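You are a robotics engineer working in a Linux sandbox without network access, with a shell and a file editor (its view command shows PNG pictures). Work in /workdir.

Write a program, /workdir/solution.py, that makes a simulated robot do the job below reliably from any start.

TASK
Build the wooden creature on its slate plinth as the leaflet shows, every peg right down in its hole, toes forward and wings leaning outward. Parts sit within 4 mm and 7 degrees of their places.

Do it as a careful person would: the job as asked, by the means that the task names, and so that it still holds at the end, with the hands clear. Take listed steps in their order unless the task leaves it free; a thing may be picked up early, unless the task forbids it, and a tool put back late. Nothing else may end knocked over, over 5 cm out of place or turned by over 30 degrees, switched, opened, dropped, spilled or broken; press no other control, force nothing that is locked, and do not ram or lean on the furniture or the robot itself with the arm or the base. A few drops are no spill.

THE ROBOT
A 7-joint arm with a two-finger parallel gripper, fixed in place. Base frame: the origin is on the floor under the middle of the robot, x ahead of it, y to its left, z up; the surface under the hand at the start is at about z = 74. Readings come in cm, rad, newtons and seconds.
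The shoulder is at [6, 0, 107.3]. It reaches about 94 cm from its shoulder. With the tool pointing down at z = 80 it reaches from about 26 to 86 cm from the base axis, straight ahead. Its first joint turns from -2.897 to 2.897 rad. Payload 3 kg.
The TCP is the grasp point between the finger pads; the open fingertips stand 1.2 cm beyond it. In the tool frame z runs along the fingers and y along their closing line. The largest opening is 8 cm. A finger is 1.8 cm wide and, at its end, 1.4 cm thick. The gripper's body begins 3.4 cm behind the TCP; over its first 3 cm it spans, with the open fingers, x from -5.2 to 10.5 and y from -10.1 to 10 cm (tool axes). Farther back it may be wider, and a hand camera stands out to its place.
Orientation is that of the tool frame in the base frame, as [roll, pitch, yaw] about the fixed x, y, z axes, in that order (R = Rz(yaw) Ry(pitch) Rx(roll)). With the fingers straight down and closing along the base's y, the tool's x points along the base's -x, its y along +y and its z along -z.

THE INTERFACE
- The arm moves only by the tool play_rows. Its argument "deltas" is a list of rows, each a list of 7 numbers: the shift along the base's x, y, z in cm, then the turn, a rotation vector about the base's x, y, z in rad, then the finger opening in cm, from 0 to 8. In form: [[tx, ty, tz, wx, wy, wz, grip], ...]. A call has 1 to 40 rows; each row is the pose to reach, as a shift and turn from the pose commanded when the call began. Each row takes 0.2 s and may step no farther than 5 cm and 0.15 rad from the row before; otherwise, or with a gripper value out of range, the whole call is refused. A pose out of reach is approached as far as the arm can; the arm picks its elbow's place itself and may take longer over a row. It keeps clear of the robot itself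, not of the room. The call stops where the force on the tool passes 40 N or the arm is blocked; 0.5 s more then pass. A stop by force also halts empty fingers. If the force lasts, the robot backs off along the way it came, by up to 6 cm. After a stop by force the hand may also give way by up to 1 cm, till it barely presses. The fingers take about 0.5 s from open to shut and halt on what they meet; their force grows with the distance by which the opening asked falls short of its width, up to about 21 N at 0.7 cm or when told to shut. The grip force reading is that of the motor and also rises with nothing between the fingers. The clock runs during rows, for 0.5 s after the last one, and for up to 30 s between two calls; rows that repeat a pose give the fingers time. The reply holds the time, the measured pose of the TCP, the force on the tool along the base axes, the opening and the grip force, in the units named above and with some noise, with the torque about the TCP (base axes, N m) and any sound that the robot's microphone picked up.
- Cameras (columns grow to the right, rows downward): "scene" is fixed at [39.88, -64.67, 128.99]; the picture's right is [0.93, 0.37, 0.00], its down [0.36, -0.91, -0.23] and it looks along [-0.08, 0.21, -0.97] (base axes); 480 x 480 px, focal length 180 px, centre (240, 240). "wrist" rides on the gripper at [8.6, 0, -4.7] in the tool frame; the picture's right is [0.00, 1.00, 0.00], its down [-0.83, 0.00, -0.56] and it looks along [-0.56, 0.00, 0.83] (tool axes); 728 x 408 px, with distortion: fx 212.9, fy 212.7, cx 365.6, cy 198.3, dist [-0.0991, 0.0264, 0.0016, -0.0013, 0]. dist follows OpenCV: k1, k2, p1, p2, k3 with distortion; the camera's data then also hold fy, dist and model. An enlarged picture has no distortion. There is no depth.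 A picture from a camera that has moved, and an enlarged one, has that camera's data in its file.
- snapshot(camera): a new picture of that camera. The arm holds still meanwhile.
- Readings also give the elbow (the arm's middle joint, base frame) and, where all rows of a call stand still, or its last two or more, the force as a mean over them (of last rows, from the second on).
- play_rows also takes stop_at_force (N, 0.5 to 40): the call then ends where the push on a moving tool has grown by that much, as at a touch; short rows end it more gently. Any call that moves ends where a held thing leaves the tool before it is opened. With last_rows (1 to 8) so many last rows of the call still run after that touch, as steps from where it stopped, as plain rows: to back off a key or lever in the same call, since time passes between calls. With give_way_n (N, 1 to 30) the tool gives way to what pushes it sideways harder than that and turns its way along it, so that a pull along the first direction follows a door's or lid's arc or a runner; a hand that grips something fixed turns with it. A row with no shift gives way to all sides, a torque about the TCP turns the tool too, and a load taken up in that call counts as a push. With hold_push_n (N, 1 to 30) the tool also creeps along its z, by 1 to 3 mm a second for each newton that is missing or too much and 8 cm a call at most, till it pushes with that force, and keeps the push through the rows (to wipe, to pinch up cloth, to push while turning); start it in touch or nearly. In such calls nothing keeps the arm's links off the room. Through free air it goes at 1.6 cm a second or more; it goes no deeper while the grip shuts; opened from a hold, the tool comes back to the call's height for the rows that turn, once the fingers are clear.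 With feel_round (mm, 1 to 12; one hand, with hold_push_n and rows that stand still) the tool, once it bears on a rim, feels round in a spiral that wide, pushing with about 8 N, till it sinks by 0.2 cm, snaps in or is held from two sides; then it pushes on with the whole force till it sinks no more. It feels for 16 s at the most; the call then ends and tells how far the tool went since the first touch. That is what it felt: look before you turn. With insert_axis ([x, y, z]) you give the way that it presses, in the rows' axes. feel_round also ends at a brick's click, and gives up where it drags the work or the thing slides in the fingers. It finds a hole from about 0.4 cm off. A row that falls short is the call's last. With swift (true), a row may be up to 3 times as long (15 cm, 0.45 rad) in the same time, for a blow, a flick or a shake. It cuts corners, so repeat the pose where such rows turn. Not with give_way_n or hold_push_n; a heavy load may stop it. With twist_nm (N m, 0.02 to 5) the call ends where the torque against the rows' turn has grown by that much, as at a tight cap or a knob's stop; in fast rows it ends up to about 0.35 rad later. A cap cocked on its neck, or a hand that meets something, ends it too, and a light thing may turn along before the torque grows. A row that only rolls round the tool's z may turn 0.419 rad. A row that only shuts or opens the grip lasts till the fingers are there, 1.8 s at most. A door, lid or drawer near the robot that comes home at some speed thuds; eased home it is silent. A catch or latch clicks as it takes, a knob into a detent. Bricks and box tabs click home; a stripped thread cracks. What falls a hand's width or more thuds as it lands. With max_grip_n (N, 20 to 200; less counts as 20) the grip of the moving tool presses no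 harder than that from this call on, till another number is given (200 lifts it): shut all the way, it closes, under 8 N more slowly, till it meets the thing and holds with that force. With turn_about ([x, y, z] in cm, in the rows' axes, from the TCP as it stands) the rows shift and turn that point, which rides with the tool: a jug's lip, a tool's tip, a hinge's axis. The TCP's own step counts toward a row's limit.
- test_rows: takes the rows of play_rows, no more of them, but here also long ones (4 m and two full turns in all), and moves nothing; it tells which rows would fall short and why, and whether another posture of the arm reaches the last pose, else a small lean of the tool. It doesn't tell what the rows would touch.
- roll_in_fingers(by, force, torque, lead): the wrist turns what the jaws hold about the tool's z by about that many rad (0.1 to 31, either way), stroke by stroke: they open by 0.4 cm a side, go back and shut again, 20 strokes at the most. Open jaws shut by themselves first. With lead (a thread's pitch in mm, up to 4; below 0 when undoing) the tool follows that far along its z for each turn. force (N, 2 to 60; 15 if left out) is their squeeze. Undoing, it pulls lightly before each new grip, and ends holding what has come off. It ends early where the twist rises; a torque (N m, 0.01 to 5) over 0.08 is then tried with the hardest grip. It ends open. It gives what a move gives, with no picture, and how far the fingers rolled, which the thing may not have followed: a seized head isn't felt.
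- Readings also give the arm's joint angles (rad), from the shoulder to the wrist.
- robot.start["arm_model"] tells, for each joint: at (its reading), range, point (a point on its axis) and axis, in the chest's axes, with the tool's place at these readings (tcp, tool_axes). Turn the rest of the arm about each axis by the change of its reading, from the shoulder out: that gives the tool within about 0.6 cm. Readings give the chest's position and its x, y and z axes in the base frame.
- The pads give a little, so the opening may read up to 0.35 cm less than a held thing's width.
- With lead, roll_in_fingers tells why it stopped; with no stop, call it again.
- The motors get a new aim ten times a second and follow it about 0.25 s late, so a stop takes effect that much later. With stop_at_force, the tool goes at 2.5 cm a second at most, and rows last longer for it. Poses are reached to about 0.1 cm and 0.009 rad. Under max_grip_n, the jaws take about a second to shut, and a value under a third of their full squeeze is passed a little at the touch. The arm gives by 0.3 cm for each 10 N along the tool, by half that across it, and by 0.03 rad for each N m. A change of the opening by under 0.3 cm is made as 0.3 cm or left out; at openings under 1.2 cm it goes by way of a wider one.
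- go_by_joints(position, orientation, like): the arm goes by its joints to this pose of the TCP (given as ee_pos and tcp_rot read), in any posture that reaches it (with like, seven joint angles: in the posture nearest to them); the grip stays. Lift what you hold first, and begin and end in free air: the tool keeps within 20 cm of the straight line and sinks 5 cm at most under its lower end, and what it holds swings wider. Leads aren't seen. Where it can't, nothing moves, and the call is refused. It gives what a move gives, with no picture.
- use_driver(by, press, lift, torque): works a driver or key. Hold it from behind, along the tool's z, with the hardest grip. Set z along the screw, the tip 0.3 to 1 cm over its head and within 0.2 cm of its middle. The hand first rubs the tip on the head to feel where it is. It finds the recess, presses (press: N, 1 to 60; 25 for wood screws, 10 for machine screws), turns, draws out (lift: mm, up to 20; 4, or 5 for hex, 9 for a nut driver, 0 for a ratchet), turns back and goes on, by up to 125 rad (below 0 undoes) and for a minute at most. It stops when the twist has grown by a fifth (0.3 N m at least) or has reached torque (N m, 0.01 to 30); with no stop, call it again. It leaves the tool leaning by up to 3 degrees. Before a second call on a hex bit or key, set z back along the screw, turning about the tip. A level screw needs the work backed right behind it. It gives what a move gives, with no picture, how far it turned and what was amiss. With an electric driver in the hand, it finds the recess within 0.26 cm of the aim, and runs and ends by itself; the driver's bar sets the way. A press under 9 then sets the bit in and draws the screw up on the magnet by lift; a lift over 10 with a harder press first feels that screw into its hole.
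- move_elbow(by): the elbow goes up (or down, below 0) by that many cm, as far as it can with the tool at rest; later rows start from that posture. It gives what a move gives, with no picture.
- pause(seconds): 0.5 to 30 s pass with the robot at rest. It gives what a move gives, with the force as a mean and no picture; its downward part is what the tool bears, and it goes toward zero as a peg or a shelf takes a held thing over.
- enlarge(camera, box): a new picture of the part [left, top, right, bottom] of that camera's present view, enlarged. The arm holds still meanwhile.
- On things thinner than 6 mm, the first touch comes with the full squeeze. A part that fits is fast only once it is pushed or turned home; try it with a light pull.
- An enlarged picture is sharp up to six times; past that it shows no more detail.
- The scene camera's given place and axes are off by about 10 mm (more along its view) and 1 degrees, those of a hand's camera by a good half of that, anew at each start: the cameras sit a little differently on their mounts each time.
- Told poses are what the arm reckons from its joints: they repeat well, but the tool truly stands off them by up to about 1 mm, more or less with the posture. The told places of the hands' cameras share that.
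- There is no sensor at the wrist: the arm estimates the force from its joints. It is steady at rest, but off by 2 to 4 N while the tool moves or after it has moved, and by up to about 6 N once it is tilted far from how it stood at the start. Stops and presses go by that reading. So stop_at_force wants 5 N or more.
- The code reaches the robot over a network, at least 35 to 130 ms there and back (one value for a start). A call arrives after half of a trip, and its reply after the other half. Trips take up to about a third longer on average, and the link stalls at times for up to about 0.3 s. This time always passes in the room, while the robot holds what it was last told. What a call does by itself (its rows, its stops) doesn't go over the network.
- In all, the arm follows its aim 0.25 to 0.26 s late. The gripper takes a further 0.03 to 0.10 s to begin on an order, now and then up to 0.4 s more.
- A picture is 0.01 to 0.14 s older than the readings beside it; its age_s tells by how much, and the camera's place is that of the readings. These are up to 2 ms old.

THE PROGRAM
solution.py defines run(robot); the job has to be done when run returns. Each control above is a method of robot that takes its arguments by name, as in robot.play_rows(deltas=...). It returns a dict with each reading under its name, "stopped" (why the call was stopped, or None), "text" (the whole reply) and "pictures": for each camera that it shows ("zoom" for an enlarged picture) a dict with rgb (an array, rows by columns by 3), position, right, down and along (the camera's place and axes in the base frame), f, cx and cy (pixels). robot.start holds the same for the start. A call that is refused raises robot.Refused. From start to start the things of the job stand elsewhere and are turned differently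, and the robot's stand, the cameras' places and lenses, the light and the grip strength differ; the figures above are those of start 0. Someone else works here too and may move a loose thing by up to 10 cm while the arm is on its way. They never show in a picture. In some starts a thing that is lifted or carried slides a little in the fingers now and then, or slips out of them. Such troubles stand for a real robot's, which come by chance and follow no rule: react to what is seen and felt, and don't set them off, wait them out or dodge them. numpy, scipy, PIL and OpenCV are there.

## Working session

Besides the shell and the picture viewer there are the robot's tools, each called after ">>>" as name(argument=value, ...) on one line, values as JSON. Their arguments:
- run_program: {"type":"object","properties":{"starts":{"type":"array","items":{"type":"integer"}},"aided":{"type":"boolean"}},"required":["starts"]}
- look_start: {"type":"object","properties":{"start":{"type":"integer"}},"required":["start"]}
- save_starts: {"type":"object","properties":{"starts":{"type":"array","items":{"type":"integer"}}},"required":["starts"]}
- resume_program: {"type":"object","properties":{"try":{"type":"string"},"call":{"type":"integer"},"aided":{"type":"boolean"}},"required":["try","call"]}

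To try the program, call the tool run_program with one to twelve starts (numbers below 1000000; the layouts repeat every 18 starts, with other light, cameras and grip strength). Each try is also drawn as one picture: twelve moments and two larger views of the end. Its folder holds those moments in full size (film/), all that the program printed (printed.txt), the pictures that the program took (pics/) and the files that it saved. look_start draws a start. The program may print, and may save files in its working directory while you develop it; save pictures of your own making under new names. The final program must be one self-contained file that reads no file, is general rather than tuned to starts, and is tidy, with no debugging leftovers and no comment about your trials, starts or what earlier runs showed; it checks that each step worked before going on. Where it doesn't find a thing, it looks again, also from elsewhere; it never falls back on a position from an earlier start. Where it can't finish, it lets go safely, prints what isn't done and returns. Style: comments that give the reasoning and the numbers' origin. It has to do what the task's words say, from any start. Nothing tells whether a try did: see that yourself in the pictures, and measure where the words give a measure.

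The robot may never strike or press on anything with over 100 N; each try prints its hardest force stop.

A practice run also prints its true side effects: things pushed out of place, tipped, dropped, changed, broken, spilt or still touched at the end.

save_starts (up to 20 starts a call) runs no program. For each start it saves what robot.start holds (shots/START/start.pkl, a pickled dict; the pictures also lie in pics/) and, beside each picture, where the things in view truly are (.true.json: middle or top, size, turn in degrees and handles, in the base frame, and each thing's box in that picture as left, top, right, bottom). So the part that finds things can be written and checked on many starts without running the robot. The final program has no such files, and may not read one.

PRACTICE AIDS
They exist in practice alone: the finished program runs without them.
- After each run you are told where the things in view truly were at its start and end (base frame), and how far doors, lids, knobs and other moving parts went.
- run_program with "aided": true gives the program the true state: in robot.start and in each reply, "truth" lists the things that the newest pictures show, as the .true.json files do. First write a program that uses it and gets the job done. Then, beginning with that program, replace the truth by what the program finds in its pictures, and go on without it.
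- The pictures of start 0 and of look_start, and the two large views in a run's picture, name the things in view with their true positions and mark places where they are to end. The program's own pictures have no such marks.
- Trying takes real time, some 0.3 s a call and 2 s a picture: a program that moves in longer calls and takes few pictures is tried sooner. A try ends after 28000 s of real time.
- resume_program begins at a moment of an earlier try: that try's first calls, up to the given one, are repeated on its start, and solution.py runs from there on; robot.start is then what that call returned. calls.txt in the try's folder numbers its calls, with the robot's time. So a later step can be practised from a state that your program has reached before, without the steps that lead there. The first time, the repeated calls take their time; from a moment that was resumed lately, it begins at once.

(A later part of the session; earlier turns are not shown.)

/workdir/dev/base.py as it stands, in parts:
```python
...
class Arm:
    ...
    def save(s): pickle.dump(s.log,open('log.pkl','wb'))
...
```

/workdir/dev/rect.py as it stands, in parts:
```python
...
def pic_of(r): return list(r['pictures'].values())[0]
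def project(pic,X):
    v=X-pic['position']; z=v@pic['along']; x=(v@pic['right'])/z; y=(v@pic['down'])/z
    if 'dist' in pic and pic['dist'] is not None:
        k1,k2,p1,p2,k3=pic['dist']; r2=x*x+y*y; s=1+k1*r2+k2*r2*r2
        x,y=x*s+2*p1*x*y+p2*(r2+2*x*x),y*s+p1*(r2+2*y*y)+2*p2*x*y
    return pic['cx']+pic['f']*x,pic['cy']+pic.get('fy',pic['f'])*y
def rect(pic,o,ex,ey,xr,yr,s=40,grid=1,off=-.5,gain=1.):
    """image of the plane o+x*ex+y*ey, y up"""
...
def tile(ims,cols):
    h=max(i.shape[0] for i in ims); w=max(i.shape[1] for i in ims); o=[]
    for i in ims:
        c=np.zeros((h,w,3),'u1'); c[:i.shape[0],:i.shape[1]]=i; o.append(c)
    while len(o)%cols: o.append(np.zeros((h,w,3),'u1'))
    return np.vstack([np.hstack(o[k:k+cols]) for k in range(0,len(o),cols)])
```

View /workdir/dev/t.png

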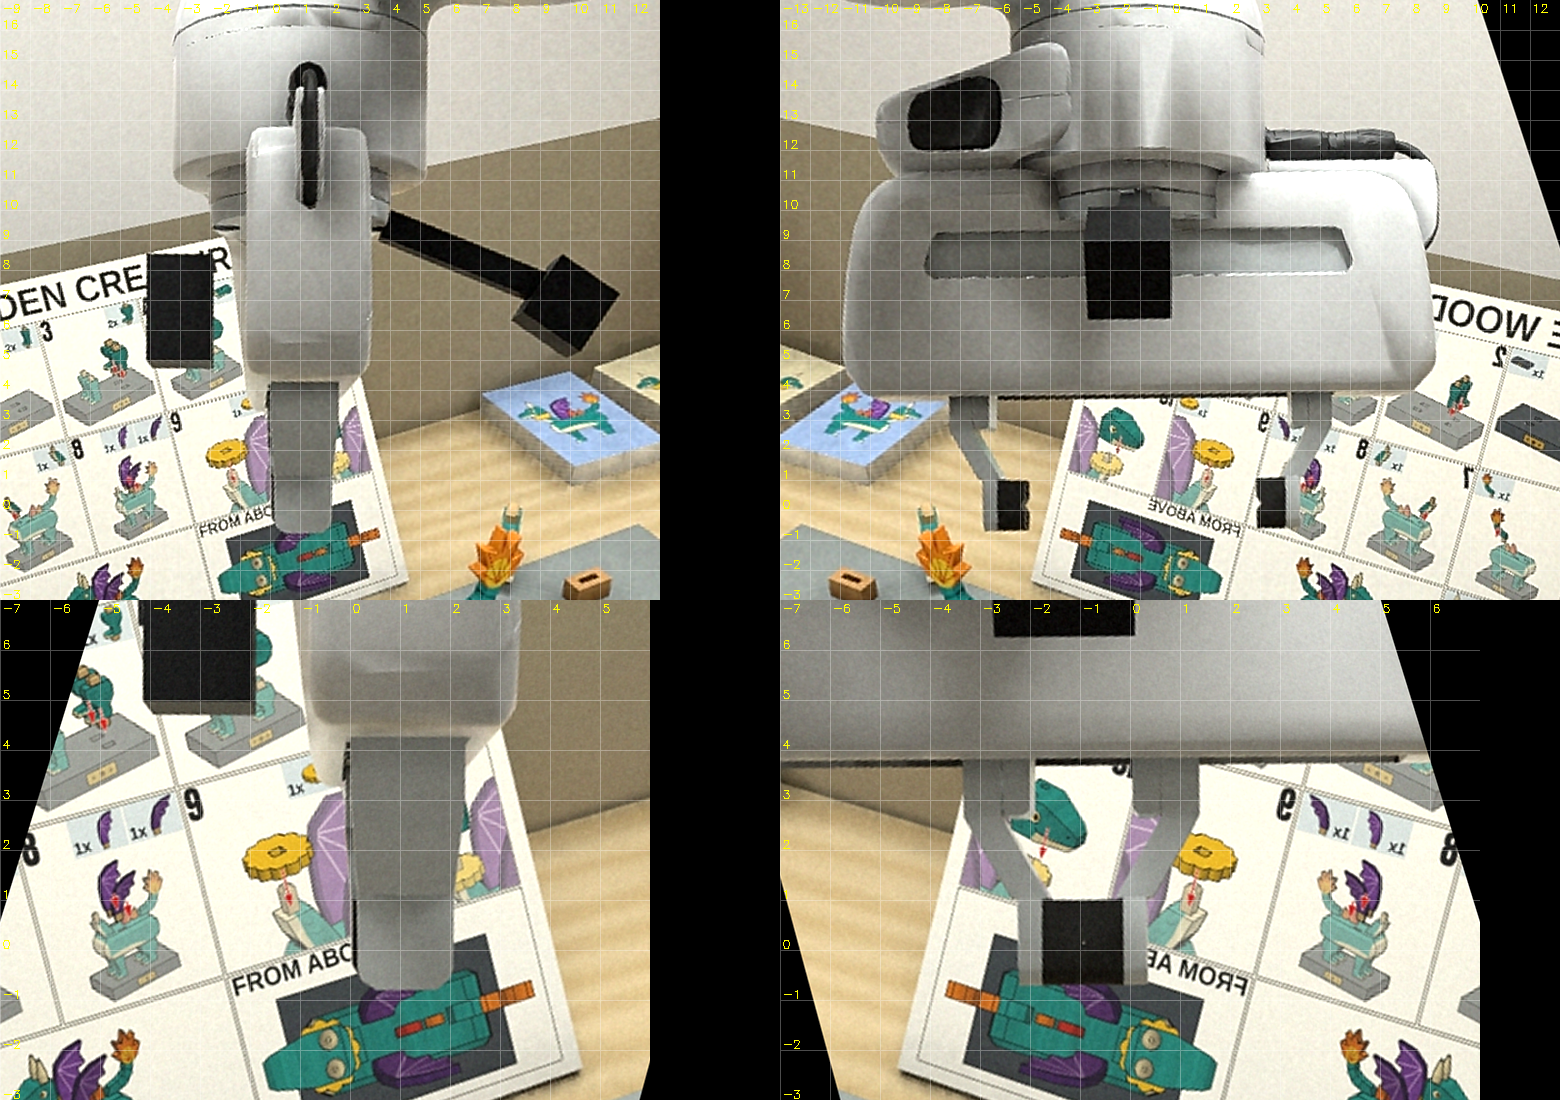

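```bash
cd /workdir
cat > dev/cal0.py <<'E'
import sys; sys.path.insert(0,'dev')
from rect import *
from scipy.optimize import least_squares
from scipy.ndimage import map_coordinates, gaussian_filter
L=pickle.load(open('runs/006_start3/log.pkl','rb'))
P=[pic_of(r) for r in L if 'zoom' in r['pictures']]
def corr(p,h):
    A=np.c_[p['right'],p['down'],p['along']]; A=Rot.from_matrix(A).as_matrix(); B=A@Rot.from_rotvec(h[3:6]).as_matrix()
    q=dict(p); q['position']=p['position']+A@h[:3]; q['right'],q['down'],q['along']=B.T; return q
def segs(m):
    # m: xf,xh,y,wf,lf,wh,lh,L,W
    out=[]
    for cx,cy,lx,ly in [(m[0],m[2],m[4],m[3]),(m[0],-m[2],m[4],m[3]),(m[1],m[2],m[6],m[5]),(m[1],-m[2],m[6],m[5]),(0,0,m[7],m[8])]:
        c=np.array([[cx-lx/2,cy-ly/2],[cx+lx/2,cy-ly/2],[cx+lx/2,cy+ly/2],[cx-lx/2,cy+ly/2]])
        for k in range(4):
            for t in np.linspace(.2,.8,6): out.append([*(c[k]*(1-t)+c[(k+1)%4]*t),0,*(c[(k+1)%4]-c[k]),0])
    return np.array(out)
def world(x,S):
    R=Rot.from_rotvec([0,0,x[9]]).as_matrix(); return S[:,:3]@R.T+x[6:9],S[:,3:]@R.T
x=np.r_[np.zeros(6),58.5,7,77.2,-np.pi/2,-4,3.4,1.5,1.1,1.1,1.1,1.7,17,9.6]
# coarse: dark blobs
obs=[]
for p in P:
    g=p['rgb'].mean(2).astype('f4'); bg=cv2.medianBlur(g.astype('u1'),81).astype('f4')
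    n,lab,st,c=cv2.connectedComponentsWithStats(cv2.morphologyEx((g<.8*bg).astype('u1'),cv2.MORPH_CLOSE,np.ones((5,5))))
    C=np.array([[x[10],x[12],0],[x[10],-x[12],0],[x[11],x[12],0],[x[11],-x[12],0]]); X,_=world(x,np.c_[C,C]); u=np.c_[project(p,X)]
    o=[]
    for k in range(4):
        d=np.linalg.norm(c-u[k],axis=1)+1e3*((st[:,4]<100)|(st[:,4]>2000)); o.append(c[d.argmin()])
    obs.append(np.array(o))
def r0(y):
    xx=x.copy(); xx[:6]=y[:6]; xx[10:13]=y[6:]
    C=np.array([[xx[10],xx[12],0],[xx[10],-xx[12],0],[xx[11],xx[12],0],[xx[11],-xx[12],0]]); X,_=world(xx,np.c_[C,C])
    return np.concatenate([(np.c_[project(corr(p,xx),X)]-.5-o).ravel() for p,o in zip(P,obs)])
s=least_squares(r0,np.r_[x[:6],x[10:13]],loss='cauchy',f_scale=3); x[:6]=s.x[:6]; x[10:13]=s.x[6:]; print(s.x.round(3),np.median(abs(s.fun)))
for W in (6,4,3,2):
    M=[]
    for p in P:
        g=gaussian_filter(np.log(p['rgb'].mean(2)+8),.8); q=corr(p,x); X,D=world(x,segs(x[10:]))
        u=np.c_[project(q,X)]-.5; t=np.c_[project(q,X+.01*D)]-.5-u; t/=np.linalg.norm(t,axis=1)[:,None]; n=np.c_[t[:,1],-t[:,0]]
        ss=np.arange(-W-1,W+1.01,.25); pts=u[:,None]+ss[None,:,None]*n[:,None]
        pr=np.exp(map_coordinates(g,[pts[...,1],pts[...,0]],order=1,mode='nearest')); gr=abs(pr[:,8:]-pr[:,:-8]); k=gr.argmax(1)
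        ok=(gr.max(1)>4)&(k>0)&(k<gr.shape[1]-1)&(u[:,0]>5)&(u[:,0]<722)&(u[:,1]>5)&(u[:,1]<403)
        M.append((u+ss[4:-4][k][:,None]*n,n,ok))
    def r1(x):
        X,D=world(x,segs(x[10:]))
        return np.concatenate([(((np.c_[project(corr(p,x),X)]-.5-m)*n).sum(1))[ok] for p,(m,n,ok) in zip(P,M)])
    s=least_squares(r1,x,loss='soft_l1',f_scale=1); x=s.x; print(W,x.round(3),np.median(abs(s.fun)),len(s.fun))
np.save('dev/he3.npy',x[:6])
k=0
for p,(m,n,ok) in zip(P,M):
    r=s.fun[k:k+ok.sum()]; k+=ok.sum(); sh=np.linalg.lstsq(n[ok],r,rcond=None)[0]; print(sh.round(2),np.median(abs(r-n[ok]@sh)).round(2),p['f'],p['cx'],p['cy'])
E
python3 dev/cal0.py
```

```text
[-4.800e-01  9.760e-01 -1.485e+00  4.000e-03  1.000e-02  4.000e-03
 -4.211e+00  3.675e+00  1.594e+00] 0.4880103279647585
6 [-2.9200e-01  7.7700e-01  3.4600e-01  9.0000e-03  1.0000e-03  1.6000e-02
  5.8532e+01  6.9230e+00  7.7211e+01 -1.5840e+00 -3.9810e+00  3.3220e+00
  1.4780e+00  1.0710e+00  1.0800e+00  1.0760e+00  1.6740e+00  1.6349e+01
  9.3700e+00] 0.26153546607537 1047
4 [-2.9800e-01  7.4900e-01 -2.1700e-01  4.0000e-03  1.0000e-03  1.5000e-02
  5.8532e+01  6.9200e+00  7.7210e+01 -1.5830e+00 -4.0770e+00  3.3990e+00
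  1.5130e+00  1.0980e+00  1.1050e+00  1.1010e+00  1.7120e+00  1.7076e+01
  9.6550e+00] 0.27388277288953355 1092
3 [-3.3300e-01  7.6100e-01 -2.9900e-01  4.0000e-03  3.0000e-03  1.5000e-02
  5.8532e+01  6.9430e+00  7.7208e+01 -1.5830e+00 -4.0680e+00  3.4350e+00
  1.5190e+00  1.1010e+00  1.1080e+00  1.1050e+00  1.7190e+00  1.7230e+01
  9.6900e+00] 0.2669231899144837 1141
2 [-3.2000e-01  8.0100e-01 -5.3600e-01  3.0000e-03  2.0000e-03  1.5000e-02
  5.8533e+01  6.9440e+00  7.7211e+01 -1.5830e+00 -4.1060e+00  3.4700e+00
  1.5330e+00  1.1120e+00  1.1190e+00  1.1160e+00  1.7350e+00  1.7404e+01
  9.7860e+00] 0.25776682203033474 1135
[ 0.36 -0.07] 0.16 496.2 362.3 286.7
[-0.12 -0.28] 0.13 496.2 362.3 286.7
[-0.15 -0.08] 0.16 496.2 362.3 286.7
[ 0.08 -0.13] 0.13 496.2 362.3 286.7
[-0.54 -0.06] 0.19 496.2 362.3 286.7
[0.31 0.58] 0.16 496.2 362.3 286.7
[ 0.49 -0.5 ] 0.24 496.2 362.3 286.7
[0.29 0.11] 0.29 496.2 362.3 286.7
[-0.54 -0.04] 0.22 496.2 362.3 286.7
[-0.23  0.46] 0.27 496.2 362.3 286.7
```

```bash
cd /workdir; python3 - <<'E'
s=open('dev/cal0.py').read()
s=s.replace("return np.concatenate([(((np.c_[project(corr(p,x),X)]-.5-m)*n).sum(1))[ok] for p,(m,n,ok) in zip(P,M)])","return np.concatenate([(((np.c_[project(corr(p,x),X)]-.5-m)*n).sum(1))[ok] for p,(m,n,ok) in zip(P,M)]+[(x[17:]-[17,9.6])*3000])")
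s=s.replace("s=least_squares(r1,x,loss='soft_l1',f_scale=1)","x[17:]=17,9.6; s=least_squares(r1,x,loss='soft_l1',f_scale=.5)").replace("import sys;","import sys, numpy as np; np.set_printoptions(suppress=True,linewidth=200);")
s=s.replace("for W in (6,4,3,2)","x[:3]=-.3,.76,-.3; x[10:13]=-4.05,3.43,1.51\nfor W in (12,6,4,3,2,2)")
open('dev/cal0.py','w').write(s)
E
python3 dev/cal0.py
```

```text
[-0.48   0.976 -1.485  0.004  0.01   0.004 -4.211  3.675  1.594] 0.4880103279647585
12 [-0.303  0.688  0.03   0.003  0.001  0.018 58.531  6.948 77.208 -1.586 -4.007  3.392  1.498  1.084  1.09   1.089  1.692 17.     9.6  ] 0.27563226827535087 1164
6 [-0.277  0.689  0.026  0.003 -0.     0.019 58.531  6.947 77.205 -1.587 -4.01   3.391  1.498  1.086  1.093  1.089  1.695 17.     9.6  ] 0.2633665357839785 1152
4 [-0.306  0.705  0.021  0.004  0.002  0.015 58.532  6.946 77.205 -1.583 -4.012  3.392  1.499  1.086  1.092  1.09   1.696 17.     9.6  ] 0.2592440167162303 1150
3 [-0.305  0.704  0.019  0.004  0.001  0.017 58.532  6.946 77.204 -1.584 -4.013  3.392  1.499  1.087  1.092  1.09   1.696 17.     9.6  ] 0.25348504340514044 1146
2 [-0.31   0.7    0.019  0.003  0.002  0.016 58.532  6.947 77.204 -1.584 -4.012  3.393  1.499  1.087  1.092  1.09   1.696 17.     9.6  ] 0.2535869930923046 1139
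2 [-0.312  0.695  0.022  0.003  0.002  0.016 58.532  6.947 77.203 -1.584 -4.011  3.393  1.499  1.086  1.092  1.089  1.696 17.     9.6  ] 0.25226896176166613 1137
[ 0.35 -0.09] 0.15 496.2 362.3 286.7
[-0.19 -0.25] 0.19 496.2 362.3 286.7
[-0.16 -0.05] 0.15 496.2 362.3 286.7
[ 0.06 -0.14] 0.15 496.2 362.3 286.7
[-0.57 -0.05] 0.17 496.2 362.3 286.7
[0.34 0.61] 0.14 496.2 362.3 286.7
[ 0.46 -0.54] 0.24 496.2 362.3 286.7
[0.27 0.11] 0.25 496.2 362.3 286.7
[-0.51 -0.02] 0.22 496.2 362.3 286.7
[-0.2   0.48] 0.27 496.2 362.3 286.7
```

```bash
cd /workdir; cat >> dev/rect.py <<'E'
def corr(p,h):
    A=np.c_[p['right'],p['down'],p['along']]; A=Rot.from_matrix(A).as_matrix(); B=A@Rot.from_rotvec(h[3:6]).as_matrix()
    q=dict(p); q['position']=p['position']+A@h[:3]; q['right'],q['down'],q['along']=B.T; return q
def load(run,he=None):
    L=pickle.load(open(f'runs/{run}/log.pkl','rb')); P=[]
    for r in L:
        p=pic_of(r); p['tag']=r.get('tag'); P.append(corr(p,he) if he is not None else p)
    return P
def show(P,idx,cols,sc=.66,crop=None,gain=1.3,out='dev/t.png'):
    ims=[]
    for i in idx:
        im=P[i]['rgb'][::-1,::-1,::-1]
        if crop: im=im[:,crop:-crop]
        im=np.clip(cv2.resize(im,None,fx=sc,fy=sc,interpolation=cv2.INTER_AREA)*gain,0,255).astype('u1'); cv2.putText(im,str(i),(3,14),0,.5,(0,255,255),1); ims.append(im)
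    cv2.imwrite(out,tile(ims,cols))
E
python3 - <<'E'
import sys; sys.path.insert(0,'dev')
from rect import *
P=load('009_start3')
show(P,[34,36,38,44,45,46,47,48,49,50,51,53,63,65,66,69,70,71,72,73],5,.8,130)
E
```

```text
(no output)
```

View /workdir/dev/t.png

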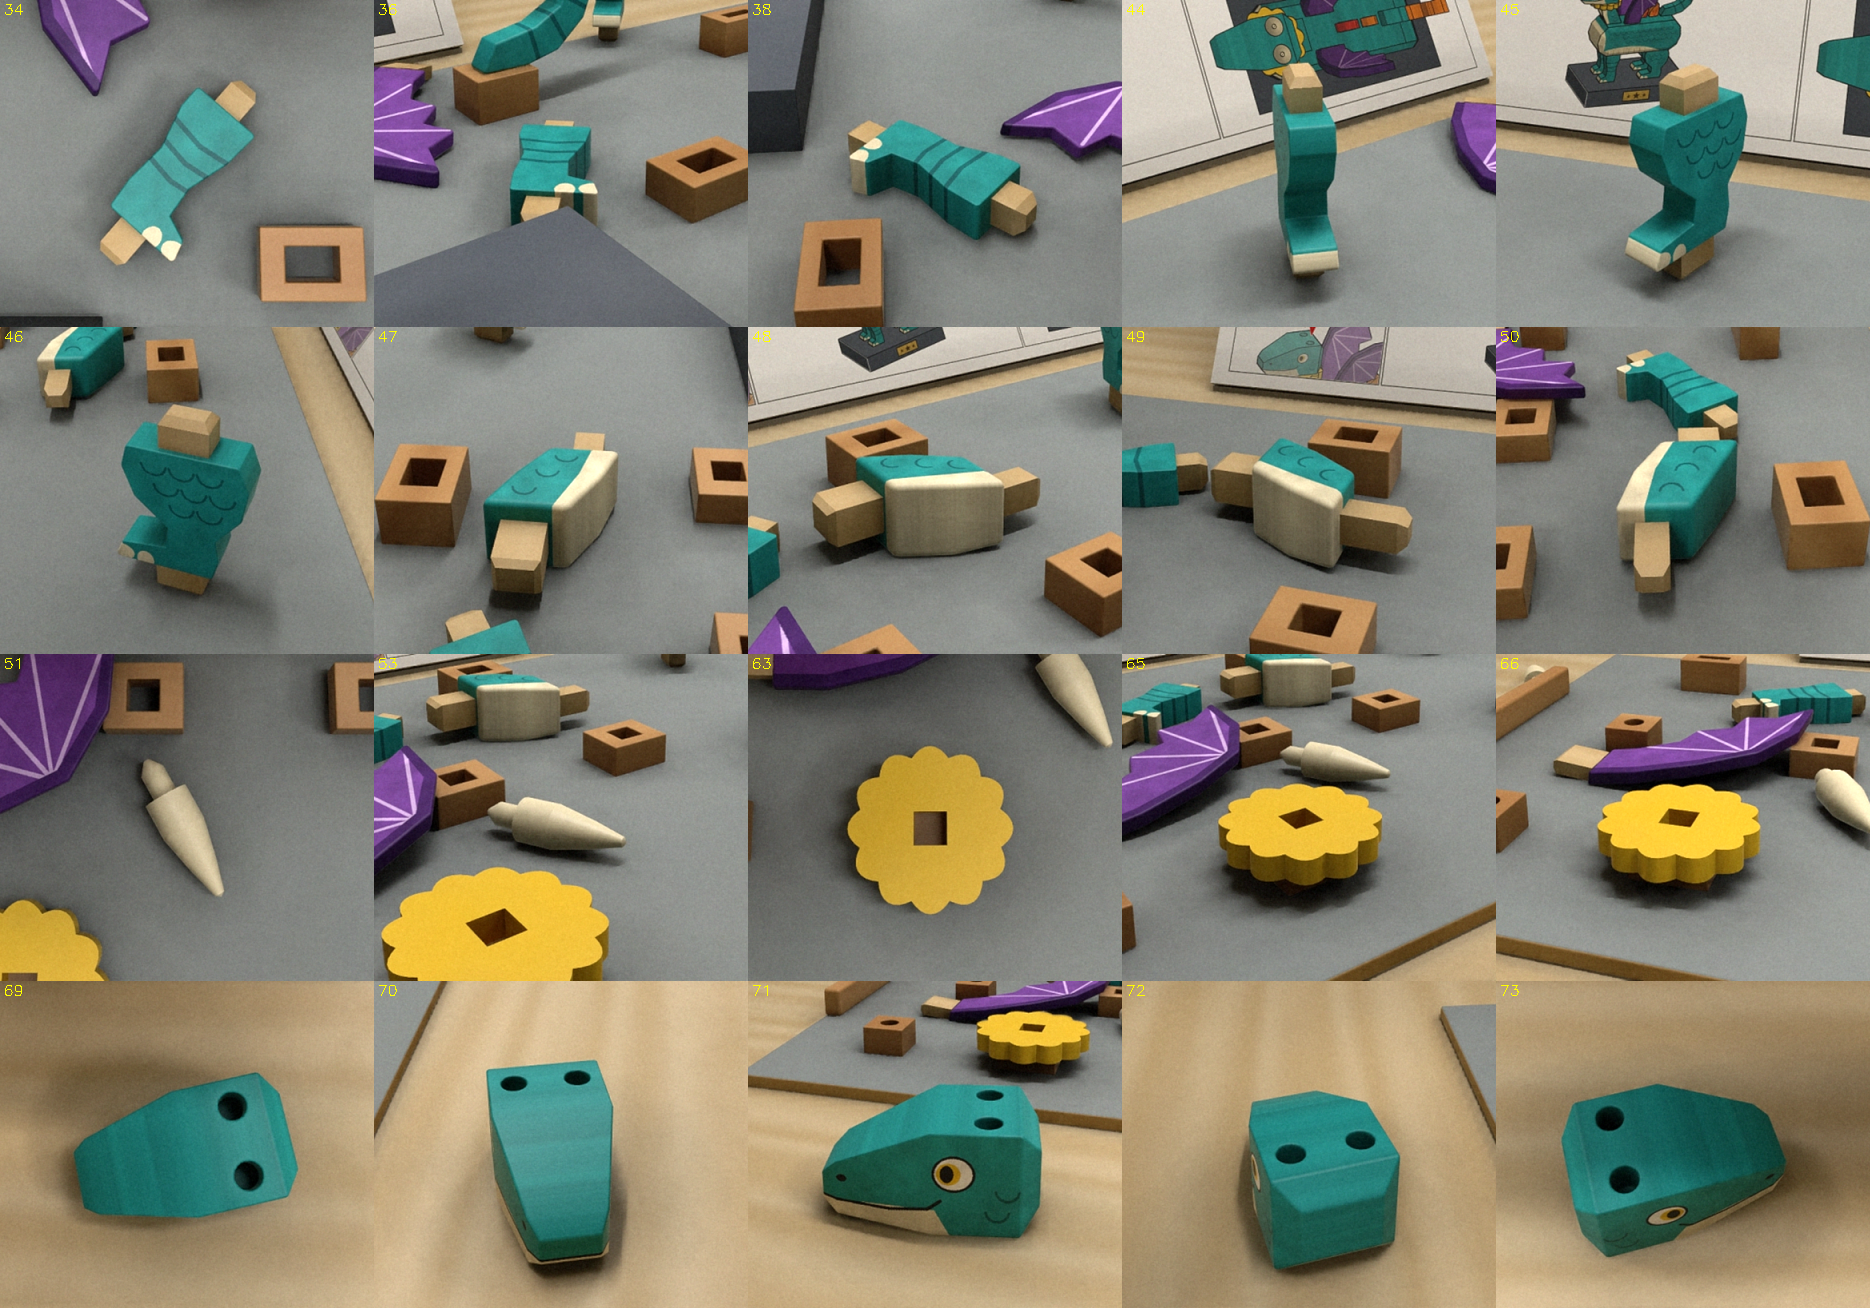

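```bash
cd /workdir; python3 - <<'E'
import sys; sys.path.insert(0,'dev')
from rect import *
he=np.load('dev/he3.npy'); P=load('009_start3',he)
def d(a): a=np.radians(a); return np.array([np.cos(a),np.sin(a),0])
Z=np.array([0,0,1.])
ims=[]
# front leg lying: x axis heading 49
ims.append(rect(P[34],[67.7,-4.1,76.0],-d(49),d(-41),(-2.5,2.5),(-4,4),100,.5,gain=1.2))
# hind leg standing
n=d(-25-90)
ims.append(rect(P[46],np.array([74.8,9.9,78.05])+.7*n,-d(-25),Z,(-2.8,2.8),(-4,4),100,.5,gain=1.5))
ims.append(rect(P[45],np.array([74.8,9.9,78.05])+.7*n,-d(-25),Z,(-2.8,2.8),(-4,4),100,.5,gain=1.5))
cv2.imwrite('dev/t.png',np.hstack(ims))
E
```

```text
(no output)
```

View /workdir/dev/t.png

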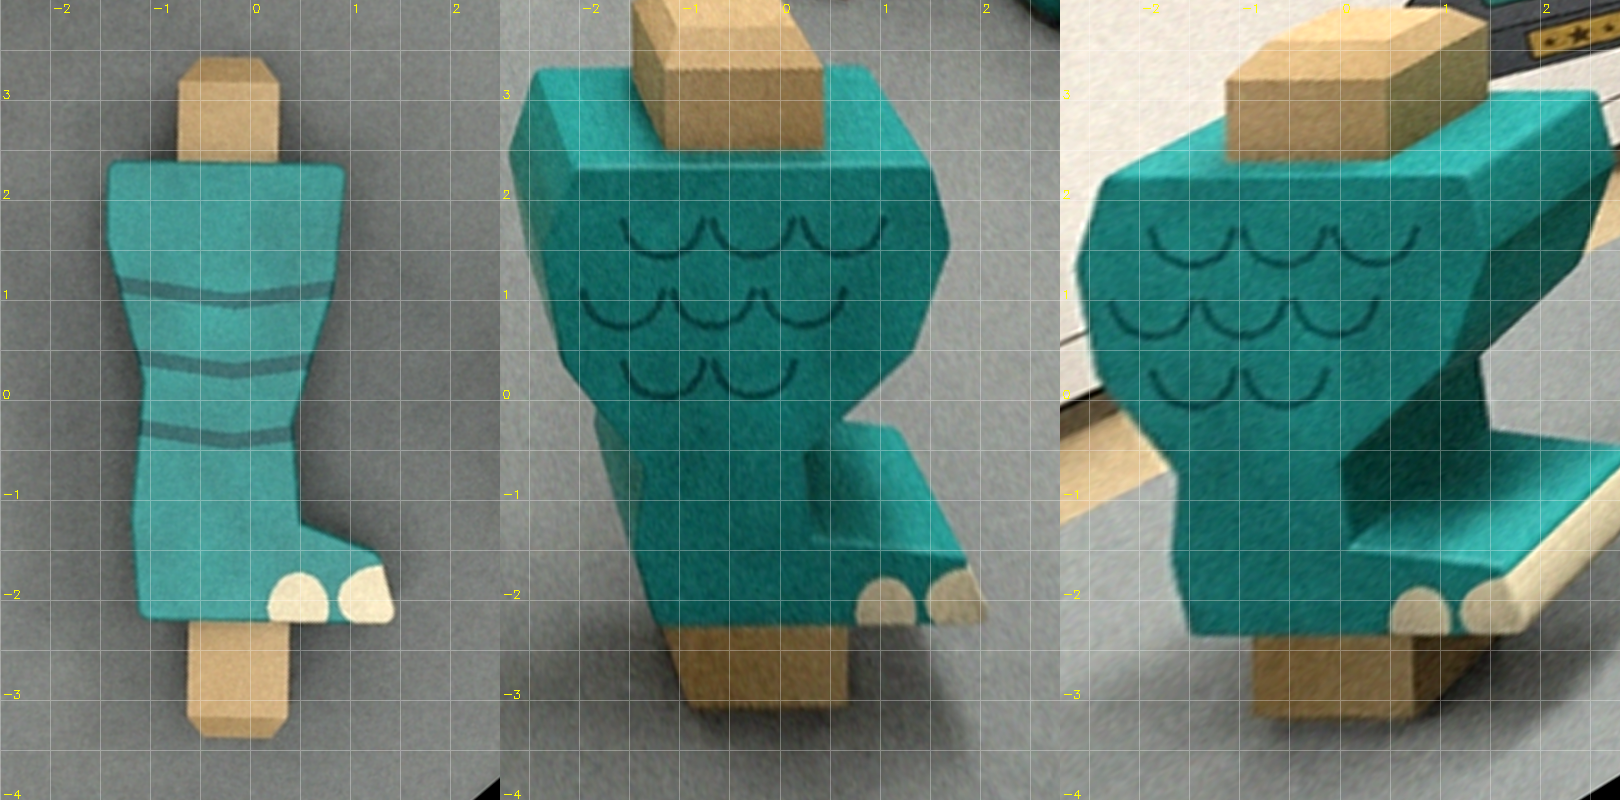

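```bash
cd /workdir
python3 - <<'E'
import sys; sys.path.insert(0,'dev')
from rect import *
he=np.load('dev/he3.npy'); he[5]=.004; P=load('009_start3',he)
def d(a): a=np.radians(a); return np.array([np.cos(a),np.sin(a),0])
Z=np.array([0,0,1.])
ims=[]
ims.append(rect(P[47],[70.7,23.5,77.1],-d(-2),d(-92),(-2.5,2.5),(-4,4),80,.5,gain=1.2))
ims.append(rect(P[51],[60.8,27.7,75.3],d(-61),d(-151),(-1.5,1.5),(-4,4),80,.5,gain=1.2))
ims.append(rect(P[21],[65-.35,-25.1,76.6],d(90),Z,(-1.5,1.5),(-4,4),80,.5,gain=1.5))
ims.append(rect(P[15],[56-.35,-25.6,76.6],d(90),Z,(-1.5,1.5),(-4,4),80,.5,gain=1.5))
ims.append(rect(P[32],[75-.6,-8.8,79.7],d(90),Z,(-4.5,4.5),(-5,5.667),60,.5,gain=1.5))
cv2.imwrite('dev/t.png',np.hstack([i[:640] for i in ims]))
E
```

```text
(no output)
```

View /workdir/dev/t.png

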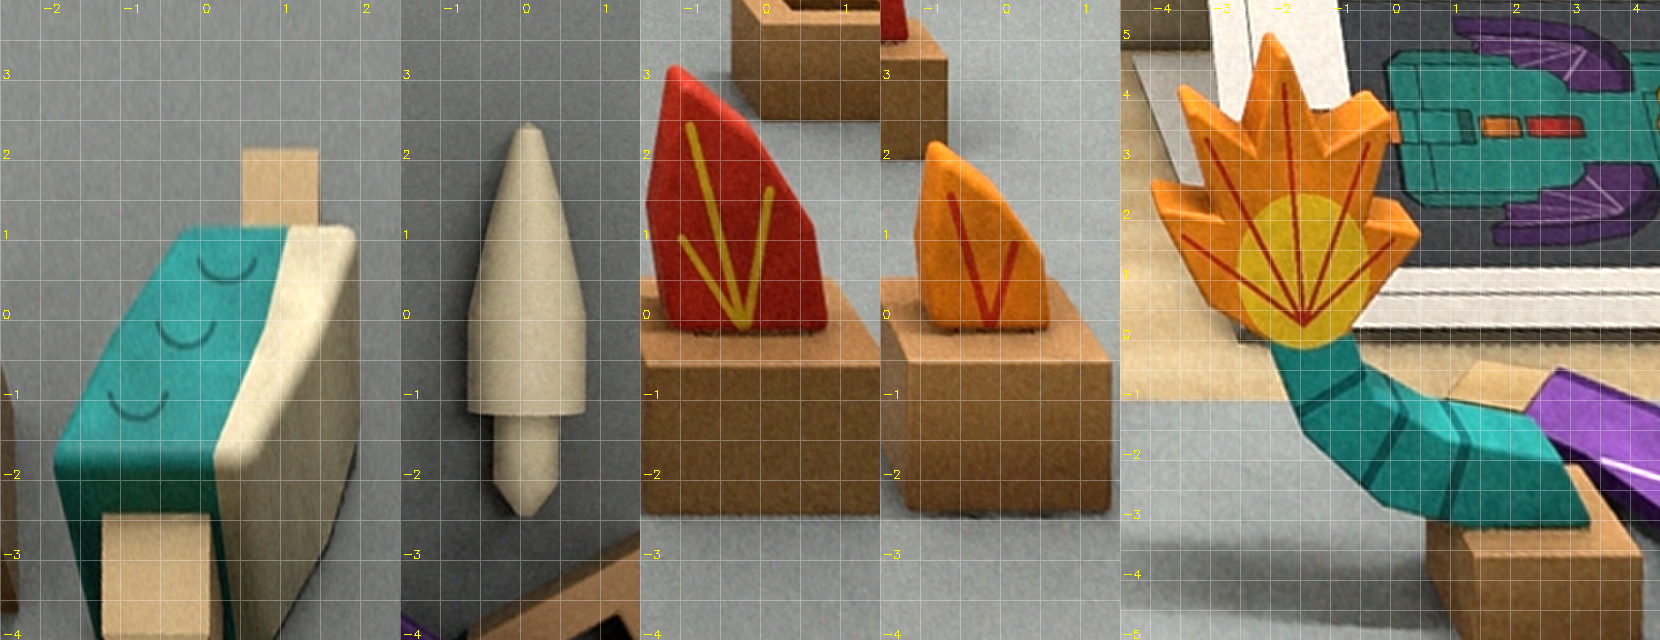

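```bash
cd /workdir
python3 - <<'E'
import sys; sys.path.insert(0,'dev')
from rect import *
he=np.load('dev/he3.npy'); he[5]=.004; P=load('009_start3',he)
def d(a): a=np.radians(a); return np.array([np.cos(a),np.sin(a),0])
Z=np.array([0,0,1.])
ims=[]
ims.append(rect(P[39],[76,-2.6,75.45],d(-138),d(-228),(-4,4),(-5.5,5.5),55,.5,gain=1.2))
ims.append(rect(P[57],[64.1,34.8,76.1],d(0),d(-90),(-4,4),(-5.5,5.5),55,.5,gain=1.2))
ims.append(rect(P[24],[56,-13.6,79.6],d(0),d(90),(-3.5,3.5),(-7.5,7.5),40.4,.5,gain=1.2))
ims.append(rect(P[69],[44.1,33.5,77.4],d(13),d(103),(-2.5,2.5),(-3.8,3.8),79.7,.5,gain=1.2))
top=np.hstack([i[:605] for i in ims])
b=rect(P[27],[56-2.8,-13.6,77.1],d(90),Z,(-8,8),(-3,3.5),55,.5,gain=1.5)
h=rect(P[71],np.array([44.1,33.5,75.7])-1.9*d(13),d(103),Z,(-4,4.5),(-2,2.5),79.5,.5,gain=1.5)
bot=np.hstack([b[:357],h[:357]])
cv2.imwrite('dev/t.png',tile([top,bot],1)[:962])
E
```

```text
(no output)
```

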